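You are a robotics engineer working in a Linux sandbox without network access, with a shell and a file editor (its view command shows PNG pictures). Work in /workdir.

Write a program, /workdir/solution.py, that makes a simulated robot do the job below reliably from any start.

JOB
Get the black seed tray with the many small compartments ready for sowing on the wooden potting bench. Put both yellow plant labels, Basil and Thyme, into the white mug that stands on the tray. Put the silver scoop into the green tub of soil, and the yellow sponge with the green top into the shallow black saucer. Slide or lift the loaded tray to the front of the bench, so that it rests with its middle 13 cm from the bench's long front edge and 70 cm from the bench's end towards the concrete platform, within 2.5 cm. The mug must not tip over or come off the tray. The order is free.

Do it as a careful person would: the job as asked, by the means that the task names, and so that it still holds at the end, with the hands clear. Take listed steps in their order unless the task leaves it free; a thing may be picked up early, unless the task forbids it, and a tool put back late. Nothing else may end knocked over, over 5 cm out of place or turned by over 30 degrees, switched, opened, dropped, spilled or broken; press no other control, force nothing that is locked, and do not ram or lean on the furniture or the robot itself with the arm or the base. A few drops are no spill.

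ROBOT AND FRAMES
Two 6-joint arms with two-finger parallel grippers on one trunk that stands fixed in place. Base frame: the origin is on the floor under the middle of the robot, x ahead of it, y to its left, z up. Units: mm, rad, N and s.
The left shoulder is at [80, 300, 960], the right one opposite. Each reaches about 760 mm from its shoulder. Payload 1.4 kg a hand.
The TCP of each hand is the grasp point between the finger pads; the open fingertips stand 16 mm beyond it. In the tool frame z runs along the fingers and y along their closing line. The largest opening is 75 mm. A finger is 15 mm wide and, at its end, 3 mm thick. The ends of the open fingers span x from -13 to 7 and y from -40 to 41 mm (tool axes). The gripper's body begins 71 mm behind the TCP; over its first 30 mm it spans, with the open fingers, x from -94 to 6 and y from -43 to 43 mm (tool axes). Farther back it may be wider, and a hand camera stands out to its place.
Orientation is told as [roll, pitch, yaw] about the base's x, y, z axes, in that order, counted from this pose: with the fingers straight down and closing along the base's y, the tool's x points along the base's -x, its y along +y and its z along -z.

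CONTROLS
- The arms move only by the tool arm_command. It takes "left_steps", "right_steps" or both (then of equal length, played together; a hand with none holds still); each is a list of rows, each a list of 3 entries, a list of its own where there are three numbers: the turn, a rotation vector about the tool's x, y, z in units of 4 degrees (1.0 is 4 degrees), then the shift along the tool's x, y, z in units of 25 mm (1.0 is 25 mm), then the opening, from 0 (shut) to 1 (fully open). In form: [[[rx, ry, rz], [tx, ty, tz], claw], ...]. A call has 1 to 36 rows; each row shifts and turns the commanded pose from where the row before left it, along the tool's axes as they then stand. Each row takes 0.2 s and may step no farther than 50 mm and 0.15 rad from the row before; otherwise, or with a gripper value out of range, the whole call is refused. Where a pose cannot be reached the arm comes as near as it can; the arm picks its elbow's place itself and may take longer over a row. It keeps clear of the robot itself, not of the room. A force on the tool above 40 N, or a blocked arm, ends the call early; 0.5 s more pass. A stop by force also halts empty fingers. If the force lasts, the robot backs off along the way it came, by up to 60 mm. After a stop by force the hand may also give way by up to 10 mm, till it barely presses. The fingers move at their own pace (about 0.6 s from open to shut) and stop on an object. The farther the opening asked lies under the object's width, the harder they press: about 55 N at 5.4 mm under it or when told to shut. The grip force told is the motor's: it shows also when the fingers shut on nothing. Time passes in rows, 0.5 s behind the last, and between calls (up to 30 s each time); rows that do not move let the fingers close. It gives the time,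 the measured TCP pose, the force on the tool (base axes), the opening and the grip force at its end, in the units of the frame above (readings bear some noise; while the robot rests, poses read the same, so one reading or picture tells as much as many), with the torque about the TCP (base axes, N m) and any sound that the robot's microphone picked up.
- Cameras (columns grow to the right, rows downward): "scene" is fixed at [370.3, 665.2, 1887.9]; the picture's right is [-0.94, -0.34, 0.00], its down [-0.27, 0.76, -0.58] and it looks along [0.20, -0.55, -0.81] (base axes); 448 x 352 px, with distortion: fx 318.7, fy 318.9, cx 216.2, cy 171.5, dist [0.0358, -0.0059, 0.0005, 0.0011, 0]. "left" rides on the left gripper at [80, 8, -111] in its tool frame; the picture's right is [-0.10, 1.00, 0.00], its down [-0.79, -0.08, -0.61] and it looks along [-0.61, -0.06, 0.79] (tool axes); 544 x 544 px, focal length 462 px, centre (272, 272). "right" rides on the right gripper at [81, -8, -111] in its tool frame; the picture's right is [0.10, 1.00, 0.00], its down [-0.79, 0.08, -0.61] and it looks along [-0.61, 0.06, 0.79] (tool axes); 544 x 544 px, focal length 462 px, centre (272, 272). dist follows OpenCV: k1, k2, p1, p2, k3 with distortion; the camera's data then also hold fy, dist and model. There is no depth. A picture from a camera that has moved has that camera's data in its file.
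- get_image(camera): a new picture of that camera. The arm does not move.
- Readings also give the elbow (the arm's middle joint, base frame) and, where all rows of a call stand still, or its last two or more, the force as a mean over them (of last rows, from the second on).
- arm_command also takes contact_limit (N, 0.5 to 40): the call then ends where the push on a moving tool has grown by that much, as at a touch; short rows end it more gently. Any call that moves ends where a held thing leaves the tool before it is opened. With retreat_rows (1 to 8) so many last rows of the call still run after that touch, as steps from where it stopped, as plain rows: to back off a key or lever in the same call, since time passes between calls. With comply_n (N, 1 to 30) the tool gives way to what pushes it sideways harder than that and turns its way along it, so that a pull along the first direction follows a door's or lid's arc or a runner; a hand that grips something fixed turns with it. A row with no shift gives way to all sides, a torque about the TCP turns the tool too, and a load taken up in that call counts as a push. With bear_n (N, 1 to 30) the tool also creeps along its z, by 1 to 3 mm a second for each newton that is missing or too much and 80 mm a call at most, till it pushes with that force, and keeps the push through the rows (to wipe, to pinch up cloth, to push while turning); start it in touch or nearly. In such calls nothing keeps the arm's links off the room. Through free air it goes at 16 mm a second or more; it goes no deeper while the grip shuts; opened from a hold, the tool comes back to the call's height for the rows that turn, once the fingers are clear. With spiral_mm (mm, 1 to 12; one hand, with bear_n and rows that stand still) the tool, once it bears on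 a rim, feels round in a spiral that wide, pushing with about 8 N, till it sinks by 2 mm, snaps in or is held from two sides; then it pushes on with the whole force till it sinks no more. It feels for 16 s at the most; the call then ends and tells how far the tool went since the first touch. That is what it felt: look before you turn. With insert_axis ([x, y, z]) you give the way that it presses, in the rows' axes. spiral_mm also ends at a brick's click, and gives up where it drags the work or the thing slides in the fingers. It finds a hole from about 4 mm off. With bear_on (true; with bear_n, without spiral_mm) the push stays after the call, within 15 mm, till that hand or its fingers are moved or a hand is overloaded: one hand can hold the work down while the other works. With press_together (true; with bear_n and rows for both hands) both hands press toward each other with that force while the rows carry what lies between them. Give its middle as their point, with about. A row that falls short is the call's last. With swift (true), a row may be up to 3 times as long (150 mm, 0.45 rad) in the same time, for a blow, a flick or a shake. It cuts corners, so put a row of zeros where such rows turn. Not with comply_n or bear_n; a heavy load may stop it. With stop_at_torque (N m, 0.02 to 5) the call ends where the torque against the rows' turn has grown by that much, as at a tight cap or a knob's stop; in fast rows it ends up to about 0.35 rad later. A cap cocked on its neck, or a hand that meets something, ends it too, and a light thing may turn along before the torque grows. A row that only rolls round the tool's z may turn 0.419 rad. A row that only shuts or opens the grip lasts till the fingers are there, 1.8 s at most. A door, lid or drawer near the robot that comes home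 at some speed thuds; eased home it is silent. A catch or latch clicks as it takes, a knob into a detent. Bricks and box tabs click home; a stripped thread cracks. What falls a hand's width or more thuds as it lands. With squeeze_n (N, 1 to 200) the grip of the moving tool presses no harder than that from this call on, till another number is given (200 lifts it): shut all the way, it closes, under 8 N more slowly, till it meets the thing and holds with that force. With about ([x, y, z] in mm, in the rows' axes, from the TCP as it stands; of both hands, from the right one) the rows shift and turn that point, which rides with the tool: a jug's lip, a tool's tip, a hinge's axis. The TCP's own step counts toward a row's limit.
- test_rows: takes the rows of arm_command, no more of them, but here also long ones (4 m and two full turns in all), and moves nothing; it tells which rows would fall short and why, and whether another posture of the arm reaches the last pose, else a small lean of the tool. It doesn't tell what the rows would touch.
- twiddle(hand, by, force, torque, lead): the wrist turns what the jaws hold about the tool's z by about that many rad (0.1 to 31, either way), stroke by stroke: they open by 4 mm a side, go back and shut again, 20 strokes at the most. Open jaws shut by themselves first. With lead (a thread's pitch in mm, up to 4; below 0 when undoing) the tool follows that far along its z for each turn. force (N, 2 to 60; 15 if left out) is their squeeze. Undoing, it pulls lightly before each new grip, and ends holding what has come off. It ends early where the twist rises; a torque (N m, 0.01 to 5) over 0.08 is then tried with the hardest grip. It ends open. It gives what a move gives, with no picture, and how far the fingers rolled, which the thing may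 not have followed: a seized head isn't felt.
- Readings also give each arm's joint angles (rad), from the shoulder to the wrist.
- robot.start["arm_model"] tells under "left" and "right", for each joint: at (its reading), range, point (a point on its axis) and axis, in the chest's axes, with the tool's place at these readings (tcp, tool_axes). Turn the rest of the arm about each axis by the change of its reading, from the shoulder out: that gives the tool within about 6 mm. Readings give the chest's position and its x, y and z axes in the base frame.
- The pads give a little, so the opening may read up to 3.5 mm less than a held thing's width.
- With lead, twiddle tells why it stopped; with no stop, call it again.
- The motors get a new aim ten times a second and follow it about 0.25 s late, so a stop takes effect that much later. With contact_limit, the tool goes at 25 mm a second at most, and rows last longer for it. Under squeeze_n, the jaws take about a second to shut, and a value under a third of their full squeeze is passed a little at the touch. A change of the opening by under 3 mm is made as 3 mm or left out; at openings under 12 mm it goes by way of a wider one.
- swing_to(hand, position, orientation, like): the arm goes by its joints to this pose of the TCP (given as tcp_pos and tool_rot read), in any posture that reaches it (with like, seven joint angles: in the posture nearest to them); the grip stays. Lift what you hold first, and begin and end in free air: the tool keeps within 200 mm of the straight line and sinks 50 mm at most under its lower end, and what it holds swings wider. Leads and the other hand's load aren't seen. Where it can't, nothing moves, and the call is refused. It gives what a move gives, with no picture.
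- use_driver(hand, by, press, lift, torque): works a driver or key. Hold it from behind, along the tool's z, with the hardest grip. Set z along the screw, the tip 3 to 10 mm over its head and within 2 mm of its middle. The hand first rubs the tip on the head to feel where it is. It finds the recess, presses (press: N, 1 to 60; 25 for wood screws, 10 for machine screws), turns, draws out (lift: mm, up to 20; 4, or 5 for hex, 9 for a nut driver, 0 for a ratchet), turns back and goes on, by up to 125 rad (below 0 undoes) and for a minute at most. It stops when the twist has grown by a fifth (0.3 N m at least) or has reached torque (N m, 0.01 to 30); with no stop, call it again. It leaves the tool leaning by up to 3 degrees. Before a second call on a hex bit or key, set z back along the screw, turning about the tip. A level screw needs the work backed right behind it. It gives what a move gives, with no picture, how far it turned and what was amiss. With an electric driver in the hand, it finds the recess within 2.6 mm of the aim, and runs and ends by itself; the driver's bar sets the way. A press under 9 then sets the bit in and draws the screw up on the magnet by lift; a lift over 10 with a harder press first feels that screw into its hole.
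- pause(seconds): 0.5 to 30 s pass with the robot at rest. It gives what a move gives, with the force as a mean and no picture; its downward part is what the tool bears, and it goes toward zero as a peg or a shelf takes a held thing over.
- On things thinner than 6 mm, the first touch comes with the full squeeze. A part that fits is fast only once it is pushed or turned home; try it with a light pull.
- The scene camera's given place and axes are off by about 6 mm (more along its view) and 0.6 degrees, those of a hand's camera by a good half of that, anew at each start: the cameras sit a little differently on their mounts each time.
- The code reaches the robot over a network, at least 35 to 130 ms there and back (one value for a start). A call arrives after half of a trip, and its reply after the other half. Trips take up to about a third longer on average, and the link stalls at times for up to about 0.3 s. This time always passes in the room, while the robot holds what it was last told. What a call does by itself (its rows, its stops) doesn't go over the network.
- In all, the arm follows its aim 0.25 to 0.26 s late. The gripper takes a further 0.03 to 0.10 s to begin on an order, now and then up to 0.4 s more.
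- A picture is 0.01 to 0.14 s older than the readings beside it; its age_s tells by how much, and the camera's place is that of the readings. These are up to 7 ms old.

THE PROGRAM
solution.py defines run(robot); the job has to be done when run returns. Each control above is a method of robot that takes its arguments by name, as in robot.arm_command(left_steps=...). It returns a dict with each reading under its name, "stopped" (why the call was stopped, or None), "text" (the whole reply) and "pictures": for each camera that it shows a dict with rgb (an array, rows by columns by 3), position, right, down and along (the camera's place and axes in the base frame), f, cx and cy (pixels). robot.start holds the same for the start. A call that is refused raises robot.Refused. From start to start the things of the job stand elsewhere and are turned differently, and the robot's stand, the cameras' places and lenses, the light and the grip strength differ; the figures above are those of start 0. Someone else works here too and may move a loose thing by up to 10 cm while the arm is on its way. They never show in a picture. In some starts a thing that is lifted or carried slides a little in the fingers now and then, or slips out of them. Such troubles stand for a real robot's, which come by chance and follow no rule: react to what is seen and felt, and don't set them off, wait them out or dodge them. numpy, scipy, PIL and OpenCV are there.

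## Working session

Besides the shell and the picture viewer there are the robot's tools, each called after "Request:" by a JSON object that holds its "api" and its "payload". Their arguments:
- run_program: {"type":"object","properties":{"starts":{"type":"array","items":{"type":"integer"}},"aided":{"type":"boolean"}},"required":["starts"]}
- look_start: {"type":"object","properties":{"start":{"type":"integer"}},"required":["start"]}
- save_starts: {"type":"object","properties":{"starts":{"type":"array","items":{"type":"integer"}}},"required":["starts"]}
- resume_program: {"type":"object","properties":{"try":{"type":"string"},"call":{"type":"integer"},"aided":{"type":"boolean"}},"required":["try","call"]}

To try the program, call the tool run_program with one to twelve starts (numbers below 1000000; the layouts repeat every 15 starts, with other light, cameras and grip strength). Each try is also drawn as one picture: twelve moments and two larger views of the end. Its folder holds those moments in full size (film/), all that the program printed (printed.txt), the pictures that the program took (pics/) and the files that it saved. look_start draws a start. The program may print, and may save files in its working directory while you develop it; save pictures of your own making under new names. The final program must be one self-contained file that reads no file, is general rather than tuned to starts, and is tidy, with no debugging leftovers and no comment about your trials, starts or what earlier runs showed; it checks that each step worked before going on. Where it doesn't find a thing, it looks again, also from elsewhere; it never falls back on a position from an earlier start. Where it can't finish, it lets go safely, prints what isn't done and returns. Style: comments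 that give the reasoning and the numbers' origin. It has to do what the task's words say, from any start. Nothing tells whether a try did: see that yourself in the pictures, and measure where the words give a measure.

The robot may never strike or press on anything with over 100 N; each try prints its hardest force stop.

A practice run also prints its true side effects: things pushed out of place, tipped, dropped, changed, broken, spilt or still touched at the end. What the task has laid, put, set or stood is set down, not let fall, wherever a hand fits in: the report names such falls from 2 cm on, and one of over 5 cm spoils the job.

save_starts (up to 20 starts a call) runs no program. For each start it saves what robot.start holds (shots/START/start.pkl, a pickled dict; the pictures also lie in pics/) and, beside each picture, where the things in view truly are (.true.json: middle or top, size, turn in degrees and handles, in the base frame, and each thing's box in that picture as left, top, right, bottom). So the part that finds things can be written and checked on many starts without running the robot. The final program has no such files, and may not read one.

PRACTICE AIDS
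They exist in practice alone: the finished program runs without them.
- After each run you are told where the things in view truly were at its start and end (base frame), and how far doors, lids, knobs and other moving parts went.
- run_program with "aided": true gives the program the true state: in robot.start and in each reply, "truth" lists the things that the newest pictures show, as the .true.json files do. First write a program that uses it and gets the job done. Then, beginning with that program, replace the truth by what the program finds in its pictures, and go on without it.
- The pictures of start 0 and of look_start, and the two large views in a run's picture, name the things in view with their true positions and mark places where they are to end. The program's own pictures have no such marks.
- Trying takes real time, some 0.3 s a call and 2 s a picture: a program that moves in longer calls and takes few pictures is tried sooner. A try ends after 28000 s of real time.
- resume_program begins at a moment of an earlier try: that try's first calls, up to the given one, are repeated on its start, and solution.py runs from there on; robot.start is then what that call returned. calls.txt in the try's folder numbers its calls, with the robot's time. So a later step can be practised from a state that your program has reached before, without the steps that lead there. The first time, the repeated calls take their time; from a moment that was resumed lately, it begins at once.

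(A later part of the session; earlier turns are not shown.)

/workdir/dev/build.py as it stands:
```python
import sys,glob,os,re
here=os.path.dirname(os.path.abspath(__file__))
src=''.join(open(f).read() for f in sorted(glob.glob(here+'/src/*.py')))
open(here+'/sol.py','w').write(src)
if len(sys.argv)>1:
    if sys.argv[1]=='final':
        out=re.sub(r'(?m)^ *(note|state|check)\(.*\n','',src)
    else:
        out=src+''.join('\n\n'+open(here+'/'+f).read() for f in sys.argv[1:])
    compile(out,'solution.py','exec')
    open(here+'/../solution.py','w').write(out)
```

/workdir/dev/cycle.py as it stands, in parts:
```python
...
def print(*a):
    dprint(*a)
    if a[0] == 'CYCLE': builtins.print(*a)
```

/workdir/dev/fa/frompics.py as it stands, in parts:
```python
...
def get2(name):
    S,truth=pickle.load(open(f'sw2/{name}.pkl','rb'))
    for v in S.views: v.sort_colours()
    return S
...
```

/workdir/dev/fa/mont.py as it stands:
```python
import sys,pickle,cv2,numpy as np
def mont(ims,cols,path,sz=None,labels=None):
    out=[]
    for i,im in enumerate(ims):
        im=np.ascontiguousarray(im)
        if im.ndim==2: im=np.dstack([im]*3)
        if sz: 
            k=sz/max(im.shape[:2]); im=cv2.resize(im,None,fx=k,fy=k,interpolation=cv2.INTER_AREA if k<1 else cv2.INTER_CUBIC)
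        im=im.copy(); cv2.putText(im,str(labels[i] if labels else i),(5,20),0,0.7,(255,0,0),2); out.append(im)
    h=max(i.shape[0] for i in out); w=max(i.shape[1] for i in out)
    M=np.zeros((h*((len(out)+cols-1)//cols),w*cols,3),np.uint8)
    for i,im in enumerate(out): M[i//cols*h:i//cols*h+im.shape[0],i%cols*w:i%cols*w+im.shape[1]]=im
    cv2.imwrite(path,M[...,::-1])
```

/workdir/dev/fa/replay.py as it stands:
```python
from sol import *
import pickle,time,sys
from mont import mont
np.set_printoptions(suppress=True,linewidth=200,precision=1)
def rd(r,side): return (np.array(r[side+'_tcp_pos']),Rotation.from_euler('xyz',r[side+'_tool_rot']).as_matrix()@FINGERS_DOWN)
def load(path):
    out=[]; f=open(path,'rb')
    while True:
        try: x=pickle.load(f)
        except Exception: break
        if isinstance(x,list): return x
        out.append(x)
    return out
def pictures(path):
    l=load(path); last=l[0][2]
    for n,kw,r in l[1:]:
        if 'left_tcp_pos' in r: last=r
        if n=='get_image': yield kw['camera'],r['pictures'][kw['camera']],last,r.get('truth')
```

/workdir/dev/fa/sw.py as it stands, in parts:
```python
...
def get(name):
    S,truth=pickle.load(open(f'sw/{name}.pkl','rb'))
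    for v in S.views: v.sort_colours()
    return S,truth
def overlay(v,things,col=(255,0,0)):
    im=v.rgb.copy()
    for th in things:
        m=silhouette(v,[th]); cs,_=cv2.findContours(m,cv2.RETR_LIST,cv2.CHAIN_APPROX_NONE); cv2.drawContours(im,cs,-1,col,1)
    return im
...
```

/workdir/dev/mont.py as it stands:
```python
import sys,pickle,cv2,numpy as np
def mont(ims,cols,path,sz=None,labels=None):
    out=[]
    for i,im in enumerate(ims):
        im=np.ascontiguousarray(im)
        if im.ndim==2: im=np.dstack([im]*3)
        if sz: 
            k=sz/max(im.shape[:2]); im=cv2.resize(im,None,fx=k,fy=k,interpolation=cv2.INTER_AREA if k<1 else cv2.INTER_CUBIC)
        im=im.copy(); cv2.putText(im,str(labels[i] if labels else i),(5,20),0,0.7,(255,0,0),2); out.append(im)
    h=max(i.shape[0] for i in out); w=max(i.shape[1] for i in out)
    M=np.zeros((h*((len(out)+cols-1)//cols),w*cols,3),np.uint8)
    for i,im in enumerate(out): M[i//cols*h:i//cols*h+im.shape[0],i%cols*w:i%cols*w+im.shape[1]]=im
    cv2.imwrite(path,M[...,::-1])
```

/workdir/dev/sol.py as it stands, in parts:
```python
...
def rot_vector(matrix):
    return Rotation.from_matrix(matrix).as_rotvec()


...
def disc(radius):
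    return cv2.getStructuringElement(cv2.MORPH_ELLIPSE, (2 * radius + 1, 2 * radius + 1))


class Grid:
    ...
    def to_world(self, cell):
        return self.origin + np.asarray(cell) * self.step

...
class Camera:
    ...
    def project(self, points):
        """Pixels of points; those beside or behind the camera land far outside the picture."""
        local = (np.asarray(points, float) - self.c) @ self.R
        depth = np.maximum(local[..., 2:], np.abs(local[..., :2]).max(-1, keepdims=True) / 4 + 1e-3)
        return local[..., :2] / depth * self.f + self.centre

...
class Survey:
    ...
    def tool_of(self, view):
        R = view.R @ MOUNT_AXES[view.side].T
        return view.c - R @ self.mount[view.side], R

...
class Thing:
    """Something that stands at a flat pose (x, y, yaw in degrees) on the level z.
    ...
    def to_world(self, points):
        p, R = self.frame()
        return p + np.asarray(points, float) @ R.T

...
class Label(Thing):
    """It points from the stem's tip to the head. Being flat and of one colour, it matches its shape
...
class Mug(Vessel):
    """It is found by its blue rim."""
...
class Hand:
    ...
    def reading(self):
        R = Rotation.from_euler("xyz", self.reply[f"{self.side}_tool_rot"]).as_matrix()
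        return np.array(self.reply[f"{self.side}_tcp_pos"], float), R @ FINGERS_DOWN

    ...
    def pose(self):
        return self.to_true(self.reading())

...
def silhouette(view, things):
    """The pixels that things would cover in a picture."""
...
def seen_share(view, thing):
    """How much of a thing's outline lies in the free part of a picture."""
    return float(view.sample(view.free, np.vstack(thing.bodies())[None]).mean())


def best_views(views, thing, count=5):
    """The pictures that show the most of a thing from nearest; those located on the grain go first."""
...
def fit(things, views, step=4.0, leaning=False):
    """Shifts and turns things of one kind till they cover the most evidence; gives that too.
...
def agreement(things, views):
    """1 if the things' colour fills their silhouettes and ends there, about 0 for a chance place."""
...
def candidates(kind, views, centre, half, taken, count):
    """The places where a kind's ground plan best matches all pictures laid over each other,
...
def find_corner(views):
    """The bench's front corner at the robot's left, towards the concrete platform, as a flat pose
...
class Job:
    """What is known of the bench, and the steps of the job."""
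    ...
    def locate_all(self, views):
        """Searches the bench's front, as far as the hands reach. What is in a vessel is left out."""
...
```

```bash
cd /workdir/dev; cat sw.py; cat t37.py; ls ../runs | tail -12; ls ../runs/043_start23; cat ../runs/043_start23/debug.txt | head -40; cat ../runs/043_start23/printed.txt | tail -20
```

```text
# sweeps of a run, rebuilt offline and cached (light: no likeness)
from replay import *
import sol,glob,os
sol.note=lambda *a:None
def sweeps(run):
    """index ranges of complete sweeps in a log"""
    P=list(pictures(glob.glob(f'../runs/{run}*/log.pkl')[0])); out=[]; i=0
    while i+22<=len(P):
        if all(P[i+k][0]=='right' for k in range(11)) and all(P[i+11+k][0]=='left' for k in range(11)) and P[i][2]['right_tcp_pos'][2]>1050 and P[i][2]['right_tcp_pos'][1]<-470:
            out.append(P[i:i+22]); i+=22
        else: i+=1
    return out
def build(P):
    S=Survey()
    for k,(side,pic,r,_) in enumerate(P):
        S.add(View(pic,side,rd(r,side),r[side+'_opening']),np.zeros((0,4)))
        if k in (10,21): S.calibrate_mount(side)
    return S
def cache(run,which=None):
    os.makedirs('sw',exist_ok=True)
    for n,P in enumerate(sweeps(run)):
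        f=f'sw/{run}_{n}.pkl'
        if os.path.exists(f) or (which and n not in which): continue
        S=build(P); truth={}
        for x in P:
            t=x[3]; t=t['things'] if isinstance(t,dict) else (t or []); d={}
            for y in t: d.setdefault(y['name'],[]).append(y)
            for k,v in d.items():
                if len(v)>=len(truth.get(k,[])): truth[k]=v
        for v in S.views: v.likeness=None; v.descriptors=None
        S.pairs=[]
        pickle.dump((S,truth),open(f,'wb'))
def get(name):
    S,truth=pickle.load(open(f'sw/{name}.pkl','rb'))
    for v in S.views: v.sort_colours()
    return S,truth
def overlay(v,things,col=(255,0,0)):
    im=v.rgb.copy()
    for th in things:
        m=silhouette(v,[th]); cs,_=cv2.findContours(m,cv2.RETR_LIST,cv2.CHAIN_APPROX_NONE); cv2.drawContours(im,cs,-1,col,1)
    return im
if __name__=='__main__':
    for r in sys.argv[1:]: cache(r)
# crops of all survey pictures round a point; arguments: name x y z
from t35 import *
name=sys.argv[1]; p=np.array(list(map(float,sys.argv[2:5])))
S,truth=(get2(name),{}) if os.path.exists(f'sw2/{name}.pkl') else get(name)
ims=[];lab=[]
for k,v in enumerate(S.views):
    u=v.project(p).astype(int); h=int(462*85/np.linalg.norm(p-v.c))
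    if (u>0).all() and (u<544).all() and v.free[u[1],u[0]]:
        ims.append(cv2.copyMakeBorder(v.rgb,h,h,h,h,0)[u[1]:u[1]+2*h,u[0]:u[0]+2*h]); lab.append(f'{k} {v.c.astype(int)}')
mont(ims,5,'b.png',270,lab)
040_start107
041_start15
041_start17
041_start19
041_start21
042_start106
043_start16
043_start18
043_start20
043_start22
043_start23
043_start24
calls.txt
debug.txt
film
film.png
log.pkl
pics
printed.txt
seen.pkl
solution.py
route [0] 87.9 [96.30398679200505, 160.90019731066332]
route [0] 87.3 [95.6821463648397, 160.90019731066332]
route [0] 147.04 [160.90019731066332, 175.94818351696813]
route [0] 158.95 [175.94818351696813, 175.94818351696813]
route [0] 159.71 [176.68957981702943, 176.78077395003152]
route [0] 159.05 [175.46965181638166, 176.1616687692731]
route [0] 145.52 [175.48869114838385, 162.52127960988992]
route [0] 135.85 [162.59728754782145, 158.55263332037362]
route [0] 144.93 [160.30316507401199, 172.55603544083897]
route [0] 157.93 [174.8913959467834, 175.01944936091104]
route [0] 161.06 [178.27893229079382, 178.05918394605442]
route [0] 146.8 [178.88857748518285, 180.39566166923237]
route [0] 163.4 [180.41390230027469, 180.40234544362966]
route [0] 145.19 [181.3932963203904, 167.5758412750581]
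route [0] 147.04 [160.90019731066332, 175.94818351696813]
route [0] 158.95 [175.94818351696813, 175.94818351696813]
route [0] 161.86 [178.8393787027494, 178.91104228960103]
route [0] 161.84 [178.9605990365692, 178.83782522576462]
route [0] 143.71 [175.1379306161591, 160.7060577960474]
route [0] 129.41 [154.10495563897598, 152.03211079115408]
route [0] 136.32 [151.44569786160855, 165.71115555242568]
route [0] 149.04 [165.98205180354444, 166.30354816446606]
route [0] 151.03 [168.01416904712187, 168.08062955707874]
route [0] 136.56 [168.25877767353404, 168.57004174632698]
route [0] 149.29 [166.28644657420182, 166.34879311669215]
route [0] 136.66 [167.09014415570596, 162.1379685511638]
corner [444.9 623.9   0.8] 0.045371678 21
tray [649.5  85.    7. ] 0.64
mug [701.9  17.7   0. ] 0.02
tub [648.7 416.2   0. ] 0.83
saucer [ 633.2 -343.8    0. ] 0.93
brush [ 541.  -549.6   90. ] 0.69
sponge [ 652.5 -194.3    1. ] 0.97
scoop [494.5 395.5  91.5] 0.45
labels [array([ 524.6, -225.1,   90.5]), array([ 513.8, -166.2,   90. ])] 0.73
labels [array([ 513.8, -166.2,   90. ])] 0.64
survey at 100.2 in_mug 0 [([509.0, -170.0, 883.0], -2.0, 2, [880.0, 885.0]), ([520.0, -230.0, 881.0], 0.0, 0, [880.0, 882.0])]
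Traceback (most recent call last):
  File "solution.py", line 2187, in run
    def run(robot): main(Spy(robot))
                    ~~~~^^^^^^^^^^^^
  File "solution.py", line 2247, in main
    dprint('KNOWN', job.in_mug, job.things[Mug].xy, [(k.__name__, job.things[k].frame()[0], job.things[k].axes[:, 0] * 100) for k in (Stray, Label) if k in job.things])
                                ~~~~~~~~~~^^^^^
KeyError: <class '<run_path>.Mug'>
```

```bash
cd /workdir/dev; md5sum ../solution.py; python3 build.py; time python3 sw.py 043_start23; ls sw | grep 043; python3 t37.py 043_start23_0 629 35 1000
```

```text
cf5e7587ce7477a7410defc4a847aac2  ../solution.py
043_start23_0.pkl
real	0m5.335s
user	0m5.890s
sys	0m0.333s
```

View /workdir/dev/b.png

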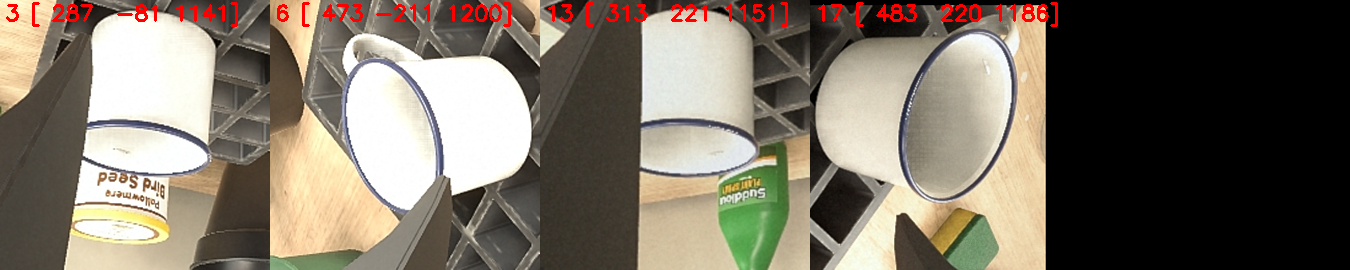

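```bash
cd /workdir/dev; cat > t38.py <<'E'
from sw import *
from mont import mont
import sol
S,truth=get(sys.argv[1])
views=S.views
print([ (k,v.located) for k,v in enumerate(views) if not v.located], S.mount)
corner,sh=find_corner(views); print(corner,sh)
centre, half = Thing(corner).to_world([190, -620, 0]), (185, 580)
for g in candidates(Mug,views,centre,half,[],8):
    some=best_views(views,g); t=fit([g],some)[0]
    print(g.pose.round(1),t[0].pose.round(1),round(agreement(t,some),3),[views.index(v) for v in some])
for k,v in truth.items(): print(k,[(x.get('middle') or x.get('top'),x.get('turn')) for x in v])
g=Mug((629,35,0)); some=best_views(views,g); t=fit([g],some)[0]; print('true',t[0].pose,agreement(t,some),[views.index(v) for v in some])
mont([overlay(v,t) for v in some],3,'b.png',450,[str(views.index(v)) for v in some])
E
python3 t38.py 043_start23_0
```

```text
[(17, False)] {'left': array([  78.5,    5.1, -111.2]), 'right': array([  82.7,   -5.5, -115.2])}
[444.9 623.9   0.8] 0.045371678
[631.8  40.2   0. ] [701.9  17.7   0. ] 0.022 [6, 13, 3, 2, 14]
plant label [(None, None), (None, None)]
enamel mug [(None, None)]
soil scoop [(None, None)]
green soil tub [(None, None)]
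sponge [(None, None)]
black pot saucer [(None, None)]
seed tray [(None, None)]
potting bench top [([760.0, -130.0, 880.0], None)]
hand brush [(None, None)]
right potting bench drawer [(None, None)]
left potting bench drawer [(None, None)]
measuring jug [(None, None)]
desk fan vanes [(None, None)]
lid [(None, None)]
black plant pot [(None, None), (None, None)]
true [702.   17.8   0. ] 0.022128673656632986 [6, 13, 3, 14, 2]
```

```bash
cd /workdir/dev; cat > t39.py <<'E'
from sw import *
from mont import mont
S,truth=get(sys.argv[1])
views=S.views
g=Mug((631.8,40.2,0)); some=best_views(views,g)+[views[17]]
ims=[]
for v in some:
    ims+= [overlay(v,[g]), cv2.cvtColor(v.likeness['rim'],cv2.COLOR_GRAY2RGB)]
    print(views.index(v),seen_share(v,g),agreement([g],[v]),v.c.round(),np.degrees(rot_vector(S.tool_of(v)[1]@v.reading[1].T)).round(1),(S.tool_of(v)[0]-v.reading[0]).round(1))
mont(ims,4,'b.png',400,[str(views.index(v)) for v in some for _ in (0,1)])
for k,v in enumerate(views): print(k,len(v.pixels),np.degrees(rot_vector(S.tool_of(v)[1]@v.reading[1].T)).round(1),(S.tool_of(v)[0]-v.reading[0]).round(1))
print(truth['enamel mug'],truth['seed tray'])
E
python3 t39.py 043_start23_0
```

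```text
6 0.7222222222222222 0.23153712955624572 [ 473. -212. 1200.] [-0.1 -3.   1.3] [-0.9 11.8  6.1]
13 0.6666666666666666 0.19589366036029007 [ 314.  221. 1152.] [0.8 1.6 0.3] [ 0.6  6.4 -1.9]
3 0.6222222222222222 0.21432662974788833 [ 287.  -81. 1141.] [ 0.5 -2.9  1.6] [ 0.  11.4  1.6]
2 0.2777777777777778 0.09464554551506461 [ 307. -216. 1149.] [-0.5 -3.1  1.5] [4.1 7.7 2.3]
14 0.2 0.16809150671516718 [ 299.   93. 1143.] [1.4 1.3 0.2] [ 4.2  7.5 -3.9]
17 1.0 0.3163886670364793 [ 484.  220. 1186.] [1.6 1.9 0.4] [ 3.9  5.6 -4.5]
0 1448 [-2.  -2.   1.7] [ 6.7 -1.   1.8]
1 1498 [-1.3 -2.7  1.5] [6.5 2.4 2.1]
2 1664 [-0.5 -3.1  1.5] [4.1 7.7 2.3]
3 900 [ 0.5 -2.9  1.6] [ 0.  11.4  1.6]
4 403 [ 0.6 -2.9  1.1] [-3.8 11.5  3.3]
5 662 [ 0.3 -3.   1. ] [-5.6 12.9  4.8]
6 654 [-0.1 -3.   1.3] [-0.9 11.8  6.1]
7 2333 [-1.2 -2.8  1.3] [3.4 9.2 6.7]
8 2393 [-1.7 -2.1  1.5] [6.  4.9 6.7]
9 2381 [-2.1 -2.5  1.3] [3.2 3.9 4.5]
10 2345 [-1.3 -3.1  1. ] [1.6 6.5 4.8]
11 1620 [-1.2  1.4  0.2] [-3.3 -0.  -1.8]
12 2084 [-0.3  1.8  0.3] [-2.3  4.4 -1.6]
13 1587 [0.8 1.6 0.3] [ 0.6  6.4 -1.9]
14 675 [1.4 1.3 0.2] [ 4.2  7.5 -3.9]
15 563 [2.3 1.  0.4] [ 7.4  6.8 -8.5]
16 786 [2.7 1.1 0.6] [ 6.7  5.6 -7.1]
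17 1096 [1.6 1.9 0.4] [ 3.9  5.6 -4.5]
18 2025 [0.4 2.3 0.2] [ 1.2  4.1 -3.6]
19 2359 [-0.5  2.4  0.3] [-0.4  2.9 -3.1]
20 1342 [0.1 1.4 0.4] [-0.8  1.3 -6.7]
21 2313 [0.7 1.3 0.7] [ 0.9  5.4 -6. ]
[{'name': 'enamel mug', 'centre': [645.0, 35.0, 970.0], 'size': [118.0, 86.0, 80.0], 'yaw': 0.0, 'tilt': 0, 'foot_top_z': [930.0, 1010.0], 'handles': [[702.0, 35.0, 981.0]]}] [{'name': 'seed tray', 'centre': [650.0, 80.0, 905.0], 'size': [330.0, 220.0, 50.0], 'yaw': 6.0, 'tilt': 0, 'foot_top_z': [880.0, 930.0]}]
```

View /workdir/dev/b.png

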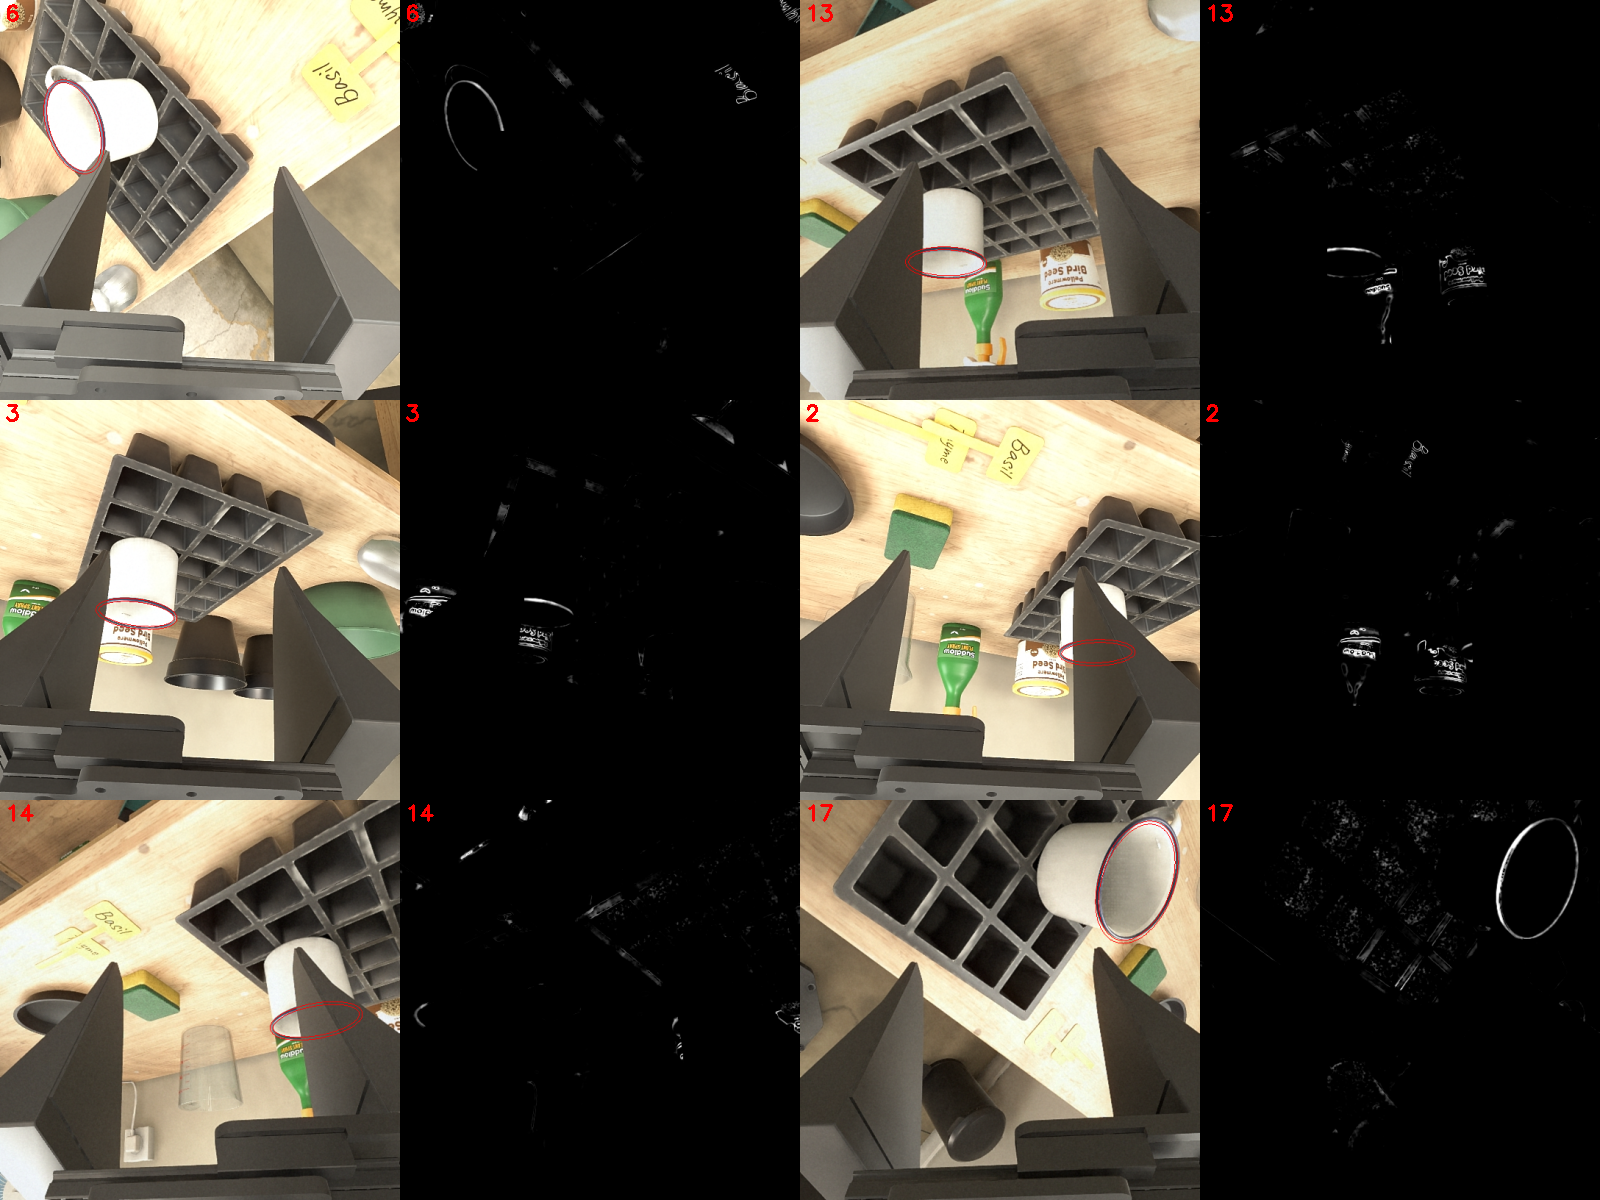

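```bash
cd /workdir/dev; cat > t40.py <<'E'
from sw import *
from mont import mont
S,truth=get(sys.argv[1])
views=S.views
L=[Label((524.6,-225.1,90.5)),Label((513.8,-166.2,90))]
some=best_views(views,L[0],6)
some+= [v for v in best_views(views,L[1],6) if v not in some]
ims=[]
p=np.array([520,-195,881.])
for v in some:
    u=v.project(p).astype(int); h=int(462*110/np.linalg.norm(p-v.c))
    cr=lambda im: cv2.copyMakeBorder(im,h+200,h+200,h+200,h+200,0)[u[1]+200:u[1]+200+2*h,u[0]+200:u[0]+200+2*h]
    ims+= [cr(v.rgb), cr(cv2.cvtColor(v.likeness['yellow'],cv2.COLOR_GRAY2RGB))]
    print(views.index(v),seen_share(v,L[0]),seen_share(v,L[1]),agreement(L,[v]))
    m=silhouette(v,L)&v.free>0; o=(cv2.dilate(silhouette(v,L),disc(12))-cv2.dilate(silhouette(v,L),disc(3)))&v.free>0
    print('   label',np.median(v.rgb[m],0),'round',np.median(v.rgb[o],0))
mont(ims,4,'b.png',380,[str(views.index(v)) for v in some for _ in (0,1)])
print([[views.index(v) for v in best_views(views,l,3)] for l in L])
E
python3 t40.py 043_start23_0
```

```text
10 1.0 0.25 0.8513272071596614
   label [255. 255. 189.] round [255. 255. 234.]
2 1.0 1.0 0.9685635128195321
   label [255. 255. 171.] round [255. 253. 213.]
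15 1.0 0.5357142857142857 0.49173844014801726
   label [249. 253. 193.] round [249. 251. 230.]
16 1.0 1.0 0.41561237013442853
   label [223. 224. 167.] round [223. 220. 194.]
1 0.875 0.25 0.9383844089160612
   label [255. 255. 175.] round [255. 255. 226.]
14 0.75 1.0 0.764452934059173
   label [247. 249. 177.] round [247. 246. 219.]
6 0.2857142857142857 0.75 0.9255417497754455
   label [255. 255. 171.] round [255. 254. 211.]
7 0.25 0.5 0.9642321064868896
   label [255. 255. 164.] round [255. 254. 214.]
[[10, 2, 15], [2, 16, 14]]
```

View /workdir/dev/b.png

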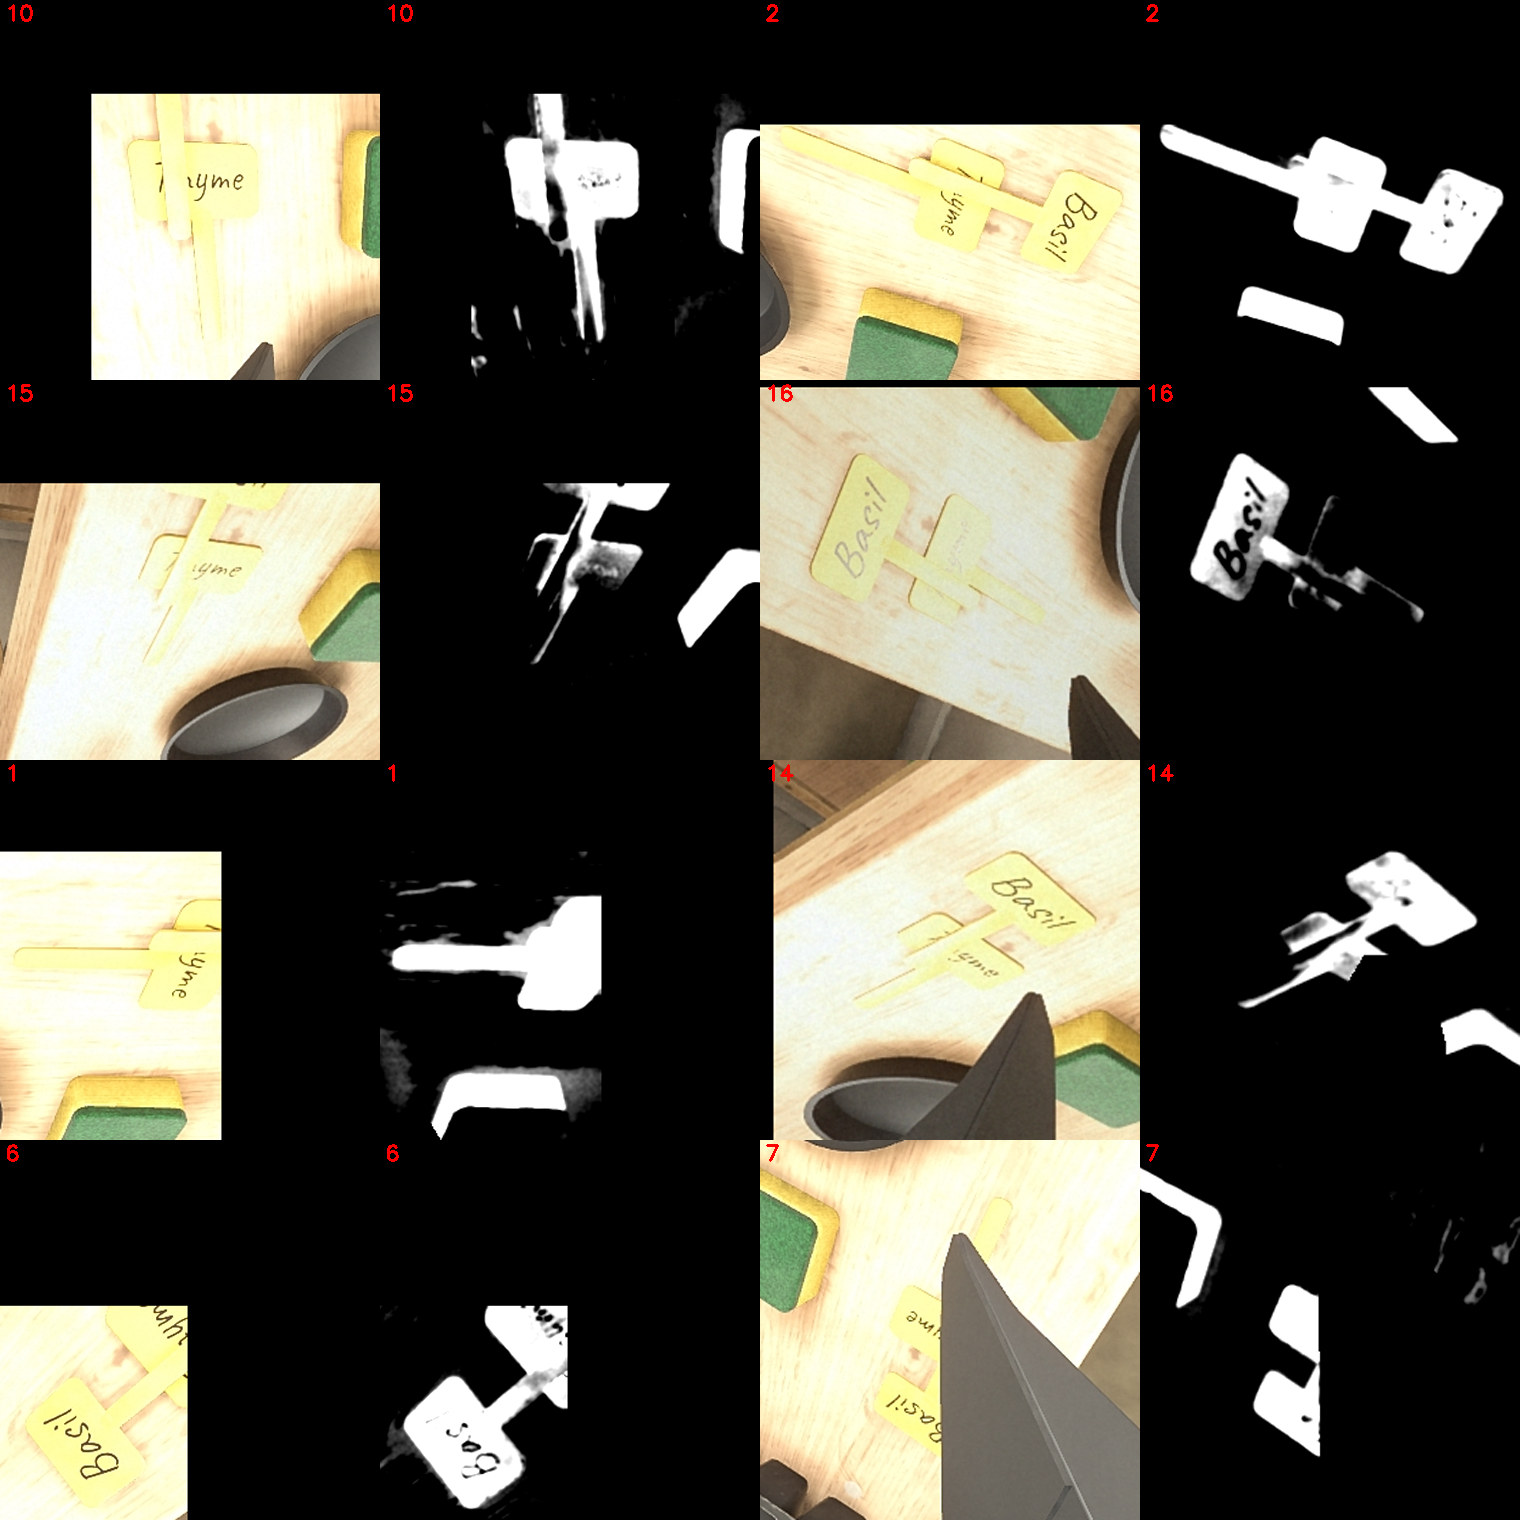

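```bash
cd /workdir/dev; ls sw | wc -l; ls sw2 | wc -l; du -sh sw sw2; cat reg.py; echo ----; cat t35.py; echo ---; cat ed.py; cat cacheall.sh; df -h /workdir | tail -1
```

```text
158
36
4.0G	sw
914M	sw2
# regression of the finding over the cached sweeps
from sw import *
NM={Saucer:'black pot saucer',Tub:'green soil tub',Scoop:'soil scoop',Tray:'seed tray',Mug:'enamel mug',Brush:'hand brush',Sponge:'sponge'}
def job_on(S):
    j=Job.__new__(Job); j.things={}; j.under=[]; j.in_mug=0; j.picked={Label,Sponge,Scoop}; j.corner,sh=find_corner(S.views); return j
def report(name):
    S,T=get(name); j=job_on(S); Q={}
    def note(*a):
        if a[0]!='filled': Q[a[0]]=a[-1]
    sol.note=note; t=time.time(); j.locate_all(S.views)
    off=j.things[Tray].xy-T['seed tray'][0]['centre'][:2] if Tray in j.things else 0; out=[]
    for k,nm in NM.items():
        q=Q.get(k.name,0); x=T.get(nm,[None])[0]
        if k not in j.things: out.append('%s -%.2f%s'%(k.name[:3],q,'' if k is Scoop and x['centre'][2]>930 else '!!')); continue
        d=np.linalg.norm(j.things[k].xy-off-x['centre'][:2]+[16*(k is Mug),0]) if x else 0
        dy=wrap(j.things[k].yaw-x['yaw']) if k is Scoop else 0
        out.append('%s %.2f%s'%(k.name[:3],q,'(%.0f,%.0f)!!'%(d,dy) if d>14 or abs(dy)>6 else ''))
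    L=([j.things[Label]]+j.under) if Label in j.things else []; TL=[x for x in T['plant label'] if x['centre'][2]<920]
    err=[round(min([np.linalg.norm(l.xy-off-x['centre'][:2]) for x in TL]+[999])) for l in L]
    print(name[9:],*out,'L%d/%d %.2f'%(len(L),len(TL),Q['labels']),err,'mug',j.in_mug,'!!' if len(L)!=len(TL) or max(err+[0])>10 else '',flush=True)
if __name__=='__main__':
    names=sorted(os.path.basename(f)[:-4] for f in glob.glob('sw/*%s*.pkl'%(sys.argv[3] if len(sys.argv)>3 else '')))
    for n in names[int(sys.argv[1])::int(sys.argv[2])]: report(n)
----
from frompics import *
from mont import mont
import time
np.set_printoptions(suppress=True,precision=0,linewidth=200)
def scene(name):
    S,truth=(get2(name),{}) if os.path.exists(f'sw2/{name}.pkl') else get(name)
    c=np.array([620,0,0]); tray=find(Tray,S.views,c,(150,300),[])[0]; mug=find(Mug,S.views,c,(150,300),[])[0]
    return S,truth,tray,mug
if __name__=='__main__':
  ims=[];lab=[]
  for name in sys.argv[1:]:
    S,truth,tray,mug=scene(name)
    print(name,[(x['centre'],x.get('yaw'),x.get('tilt')) for x in truth.get('plant label',[])])
    sol.note=lambda *a:None
    sp,q=find(Sponge,S.views,np.array([640,-250,0]),(150,250),[tray]); views=without(S.views,[sp])
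    L,q=find_labels(without(views,[tray,FullMug(mug.pose)]),np.array([620,-100,0]),(185,400),[tray],1)
    if q>0.75: views=without(views,L)
    sol.note=lambda *a:print('  ',*[round(float(x),2) if isinstance(x,(float,np.floating)) else x for x in a])
    t=time.time(); s,q=find_stray(views,tray,mug); print('  ->',round(q,2),'%.0fs'%(time.time()-t))
    sol.note=lambda *a:None
    if s:
        p=s.frame()[0]
        vs=best_views(S.views,s,5)
        for v in vs:
            u=v.project(p).astype(int); h=int(462*80/np.linalg.norm(p-v.c)); ims.append(cv2.copyMakeBorder(overlay(v,[s]),2*h,2*h,2*h,2*h,0)[max(0,u[1]+h):u[1]+3*h,max(0,u[0]+h):u[0]+3*h]); lab.append(name[9:])
        for _ in range(5-len(vs)): ims.append(np.zeros((10,10,3),np.uint8)); lab.append('')
  mont(ims,5,'b.png',220,lab)
---
import glob
def sub(f,a,b,n=1):
    hits=[g for g in sorted(glob.glob('src/*.py')) if a in open(g).read()]
    g='src/'+f if 'src/'+f in hits else (hits[0] if len(hits)==1 else None)
    assert g,(f,a,hits)
    s=open(g).read(); assert s.count(a)==n,(f,a,s.count(a)); open(g,'w').write(s.replace(a,b))
export OMP_NUM_THREADS=1 OPENBLAS_NUM_THREADS=1
(python3 frompics.py 023_start68 023_start69 023_start71 023_start72; python3 sw.py 018_start48 018_start49 018_start50 018_start51 018_start52 018_start56 021_start57 021_start58 021_start62  019_start54 019_start55) > c1.txt 2>&1 &
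(python3 sw.py 022_start59 022_start60 022_start61 022_start63 022_start64 022_start66 015_start36 015_start37 007_start15 007_start16 007_start17 007_start18 007_start19 007_start20 007_start21 007_start22 008_start23 008_start24 008_start25 008_start26 008_start27 008_start28 008_start29) > c2.txt 2>&1 &
wait
/dev/vda        252G   22G   60G  27% /
```

```bash
cd /workdir/dev; cat frompics.py; ls sw | sed 's/_[0-9]*.pkl//' | sort -u | tr '\n' ' '; echo; ls sw2 | tr '\n' ' '; echo; ls ../runs | tr '\n' ' '
```

```text
# sweeps rebuilt from the pics folder of an unaided run
from sw import *
import json
from PIL import Image
def pics(run):
    for f in sorted(glob.glob(f'../runs/{run}/pics/*.png'),key=lambda f:int(os.path.basename(f).split('_')[0])):
        n,side=os.path.basename(f)[:-4].split('_')
        if int(n)==0 or side=='scene': continue
        d=json.load(open(f[:-4]+'.json')); d['rgb']=np.asarray(Image.open(f).convert('RGB'))
        A=np.array([d['right'],d['down'],d['along']]).T; R=A@MOUNT_AXES[side].T
        R=Rotation.from_matrix(R).as_matrix()
        yield int(n),side,d,(np.array(d['position'])-R@MOUNT_PLACE[side],R)
def sweeps2(run):
    P=list(pics(run)); out=[]; i=0
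    while i+22<=len(P):
        if all(P[i+k][1]=='right' for k in range(11)) and all(P[i+11+k][1]=='left' for k in range(11)) and P[i][3][0][2]>1050 and P[i][3][0][1]<-470:
            out.append(P[i:i+22]); i+=22
        else: i+=1
    return out
def build2(P):
    S=Survey()
    for k,(n,side,d,reading) in enumerate(P):
        S.add(View(d,side,reading,75.0),np.zeros((0,4))); S.views[-1].n=n
        if k in (10,21): S.calibrate_mount(side)
    return S
def cache2(run):
    os.makedirs('sw2',exist_ok=True)
    for n,P in enumerate(sweeps2(run)):
        f=f'sw2/{run}_{n}.pkl'
        if os.path.exists(f): continue
        S=build2(P)
        for v in S.views: v.likeness=None; v.descriptors=None
        S.pairs=[]
        pickle.dump((S,{}),open(f,'wb'))
def get2(name):
    S,truth=pickle.load(open(f'sw2/{name}.pkl','rb'))
    for v in S.views: v.sort_colours()
    return S
if __name__=='__main__':
    for r in sys.argv[1:]: cache2(r)
014_start30 014_start31 014_start32 014_start33 014_start34 015_start35 015_start38 015_start39 015_start40 015_start41 015_start42 015_start43 015_start44 016_start36 016_start37 016_start40 017_start30 017_start31 017_start32 017_start33 017_start34 017_start38 018_start48 018_start49 018_start50 018_start51 018_start52 018_start56 019_start45 019_start46 019_start47 019_start53 019_start54 019_start55 021_start57 021_start58 021_start62 022_start59 022_start60 022_start61 022_start63 022_start64 022_start66 041_start15 041_start19 041_start21 043_start23 
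023_start67_0.pkl 023_start67_1.pkl 023_start67_2.pkl 023_start68_0.pkl 023_start68_1.pkl 023_start69_0.pkl 023_start69_1.pkl 023_start70_0.pkl 023_start70_1.pkl 023_start71_0.pkl 023_start71_1.pkl 023_start72_0.pkl 023_start72_1.pkl 024_start73_0.pkl 024_start74_0.pkl 024_start75_0.pkl 024_start76_0.pkl 024_start77_0.pkl 024_start78_0.pkl 026_start79_0.pkl 026_start79_1.pkl 026_start79_2.pkl 026_start80_0.pkl 026_start81_0.pkl 026_start82_0.pkl 026_start83_0.pkl 026_start83_1.pkl 026_start83_2.pkl 026_start83_3.pkl 026_start84_0.pkl 040_start106_0.pkl 040_start106_1.pkl 040_start106_2.pkl 040_start106_3.pkl 040_start106_4.pkl 040_start106_5.pkl 
007_start15 007_start16 007_start17 007_start18 007_start19 007_start20 007_start21 007_start22 008_start23 008_start24 008_start25 008_start26 008_start27 008_start28 008_start29 009_start15 009_start18 010_start17 010_start19 011_start17 011_start19 012_start17 012_start19 013_start17 013_start19 013_start20 014_start30 014_start31 014_start32 014_start33 014_start34 015_start35 015_start36 015_start37 015_start38 015_start39 015_start40 015_start41 015_start42 015_start43 015_start44 016_start35 016_start36 016_start37 016_start40 016_start41 016_start43 017_start30 017_start31 017_start32 017_start33 017_start34 017_start38 018_start48 018_start49 018_start50 018_start51 018_start52 018_start56 019_start45 019_start46 019_start47 019_start53 019_start54 019_start55 020_start48 021_start57 021_start58 021_start59 021_start60 021_start61 021_start62 022_start59 022_start60 022_start61 022_start63 022_start64 022_start66 023_start67 023_start68 023_start69 023_start70 023_start71 023_start72 024_start73 024_start74 024_start75 024_start76 024_start77 024_start78 025_start74 025_start75 025_start76 026_start79 026_start80 026_start81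 026_start82 026_start83 026_start84 027_start73 027_start80 027_start81 027_start83 028_start73 028_start81 028_start83 029_start85 029_start86 029_start87 029_start88 029_start89 029_start90 030_start91 030_start92 030_start93 030_start94 030_start95 030_start96 031_start95 032_start95 033_start95 034_start95 035_start95 036_start0 037_start95 038_start95 039_start100 039_start101 039_start108 039_start97 039_start98 039_start99 040_start102 040_start103 040_start104 040_start105 040_start106 040_start107 041_start15 041_start17 041_start19 041_start21 042_start106 043_start16 043_start18 043_start20 043_start22 043_start23 043_start24 
```

```bash
cd /workdir/dev; export OMP_NUM_THREADS=1 OPENBLAS_NUM_THREADS=1
R=$(ls ../runs | grep -E '^(024|026|029|030|039|040)_'); A=$(echo "$R" | awk 'NR%2'); B=$(echo "$R" | awk 'NR%2==0')
(python3 frompics.py $A; python3 sw.py 043_start16 043_start18 043_start20) > c1.txt 2>&1 &
(python3 frompics.py $B; python3 sw.py 043_start22 043_start24 041_start17) > c2.txt 2>&1 &
wait; cat c1.txt c2.txt; ls sw2 | wc -l; ls sw | wc -l
```

```text
121
179
```

```bash
cd /workdir/dev; cat > q1.py <<'E'
# what the finders give on all cached sweeps: per-view agreements of every label fit, and the mug's and tray's fits
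from frompics import *
import itertools
def job_on(S):
    j=Job.__new__(Job); j.things={}; j.under=[]; j.in_mug=0; j.first_place={}; j.picked={Sponge,Scoop}; j.corner,sh=find_corner(S.views); return j
def one(name):
    S,T=(get2(name),{}) if os.path.exists(f'sw2/{name}.pkl') else get(name)
    j=job_on(S); Q={}; calls=[]
    def note(*a):
        if a[0] not in('filled','labels'): Q[a[0]]=a[1:]
    sol.note=note
    real=sol.find_labels
    def spy(views,centre,half,taken,count):
        L,q=real(views,centre,half,taken,count)
        per=[]
        for l in L:
            some=best_views(views,l,5)
            per.append(dict(single=[(round(seen_share(v,l),2),round(agreement(L,[v]),2)) for v in some],
                 pair={n:max([agreement(L,p) for p in itertools.combinations(some[:n],2)],default=0) for n in (3,4,5)}))
        calls.append((count,[l.pose for l in L],q,per)); return L,0.0
    sol.find_labels=spy
    try: j.locate_all(S.views)
    finally: sol.find_labels=real
    return dict(name=name,Q=Q,calls=calls,truth=T.get('plant label'),things={k.__name__:t.pose for k,t in j.things.items()})
if __name__=='__main__':
    names=sorted(os.path.basename(f)[:-4] for f in glob.glob('sw*/*.pkl'))
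    out=[]
    for n in names[int(sys.argv[1])::2]:
        try: out.append(one(n))
        except Exception as e: print(n,repr(e))
    pickle.dump(out,open(f'{sys.argv[2]}_{sys.argv[1]}.pkl','wb'))
E
export OMP_NUM_THREADS=1 OPENBLAS_NUM_THREADS=1; python3 build.py; (python3 q1.py 0 qa & python3 q1.py 1 qa; wait)
```

```text
Still running in the background as job /tmp/bash_jobs.1000/7715b760ab2d (pid 23180).
```

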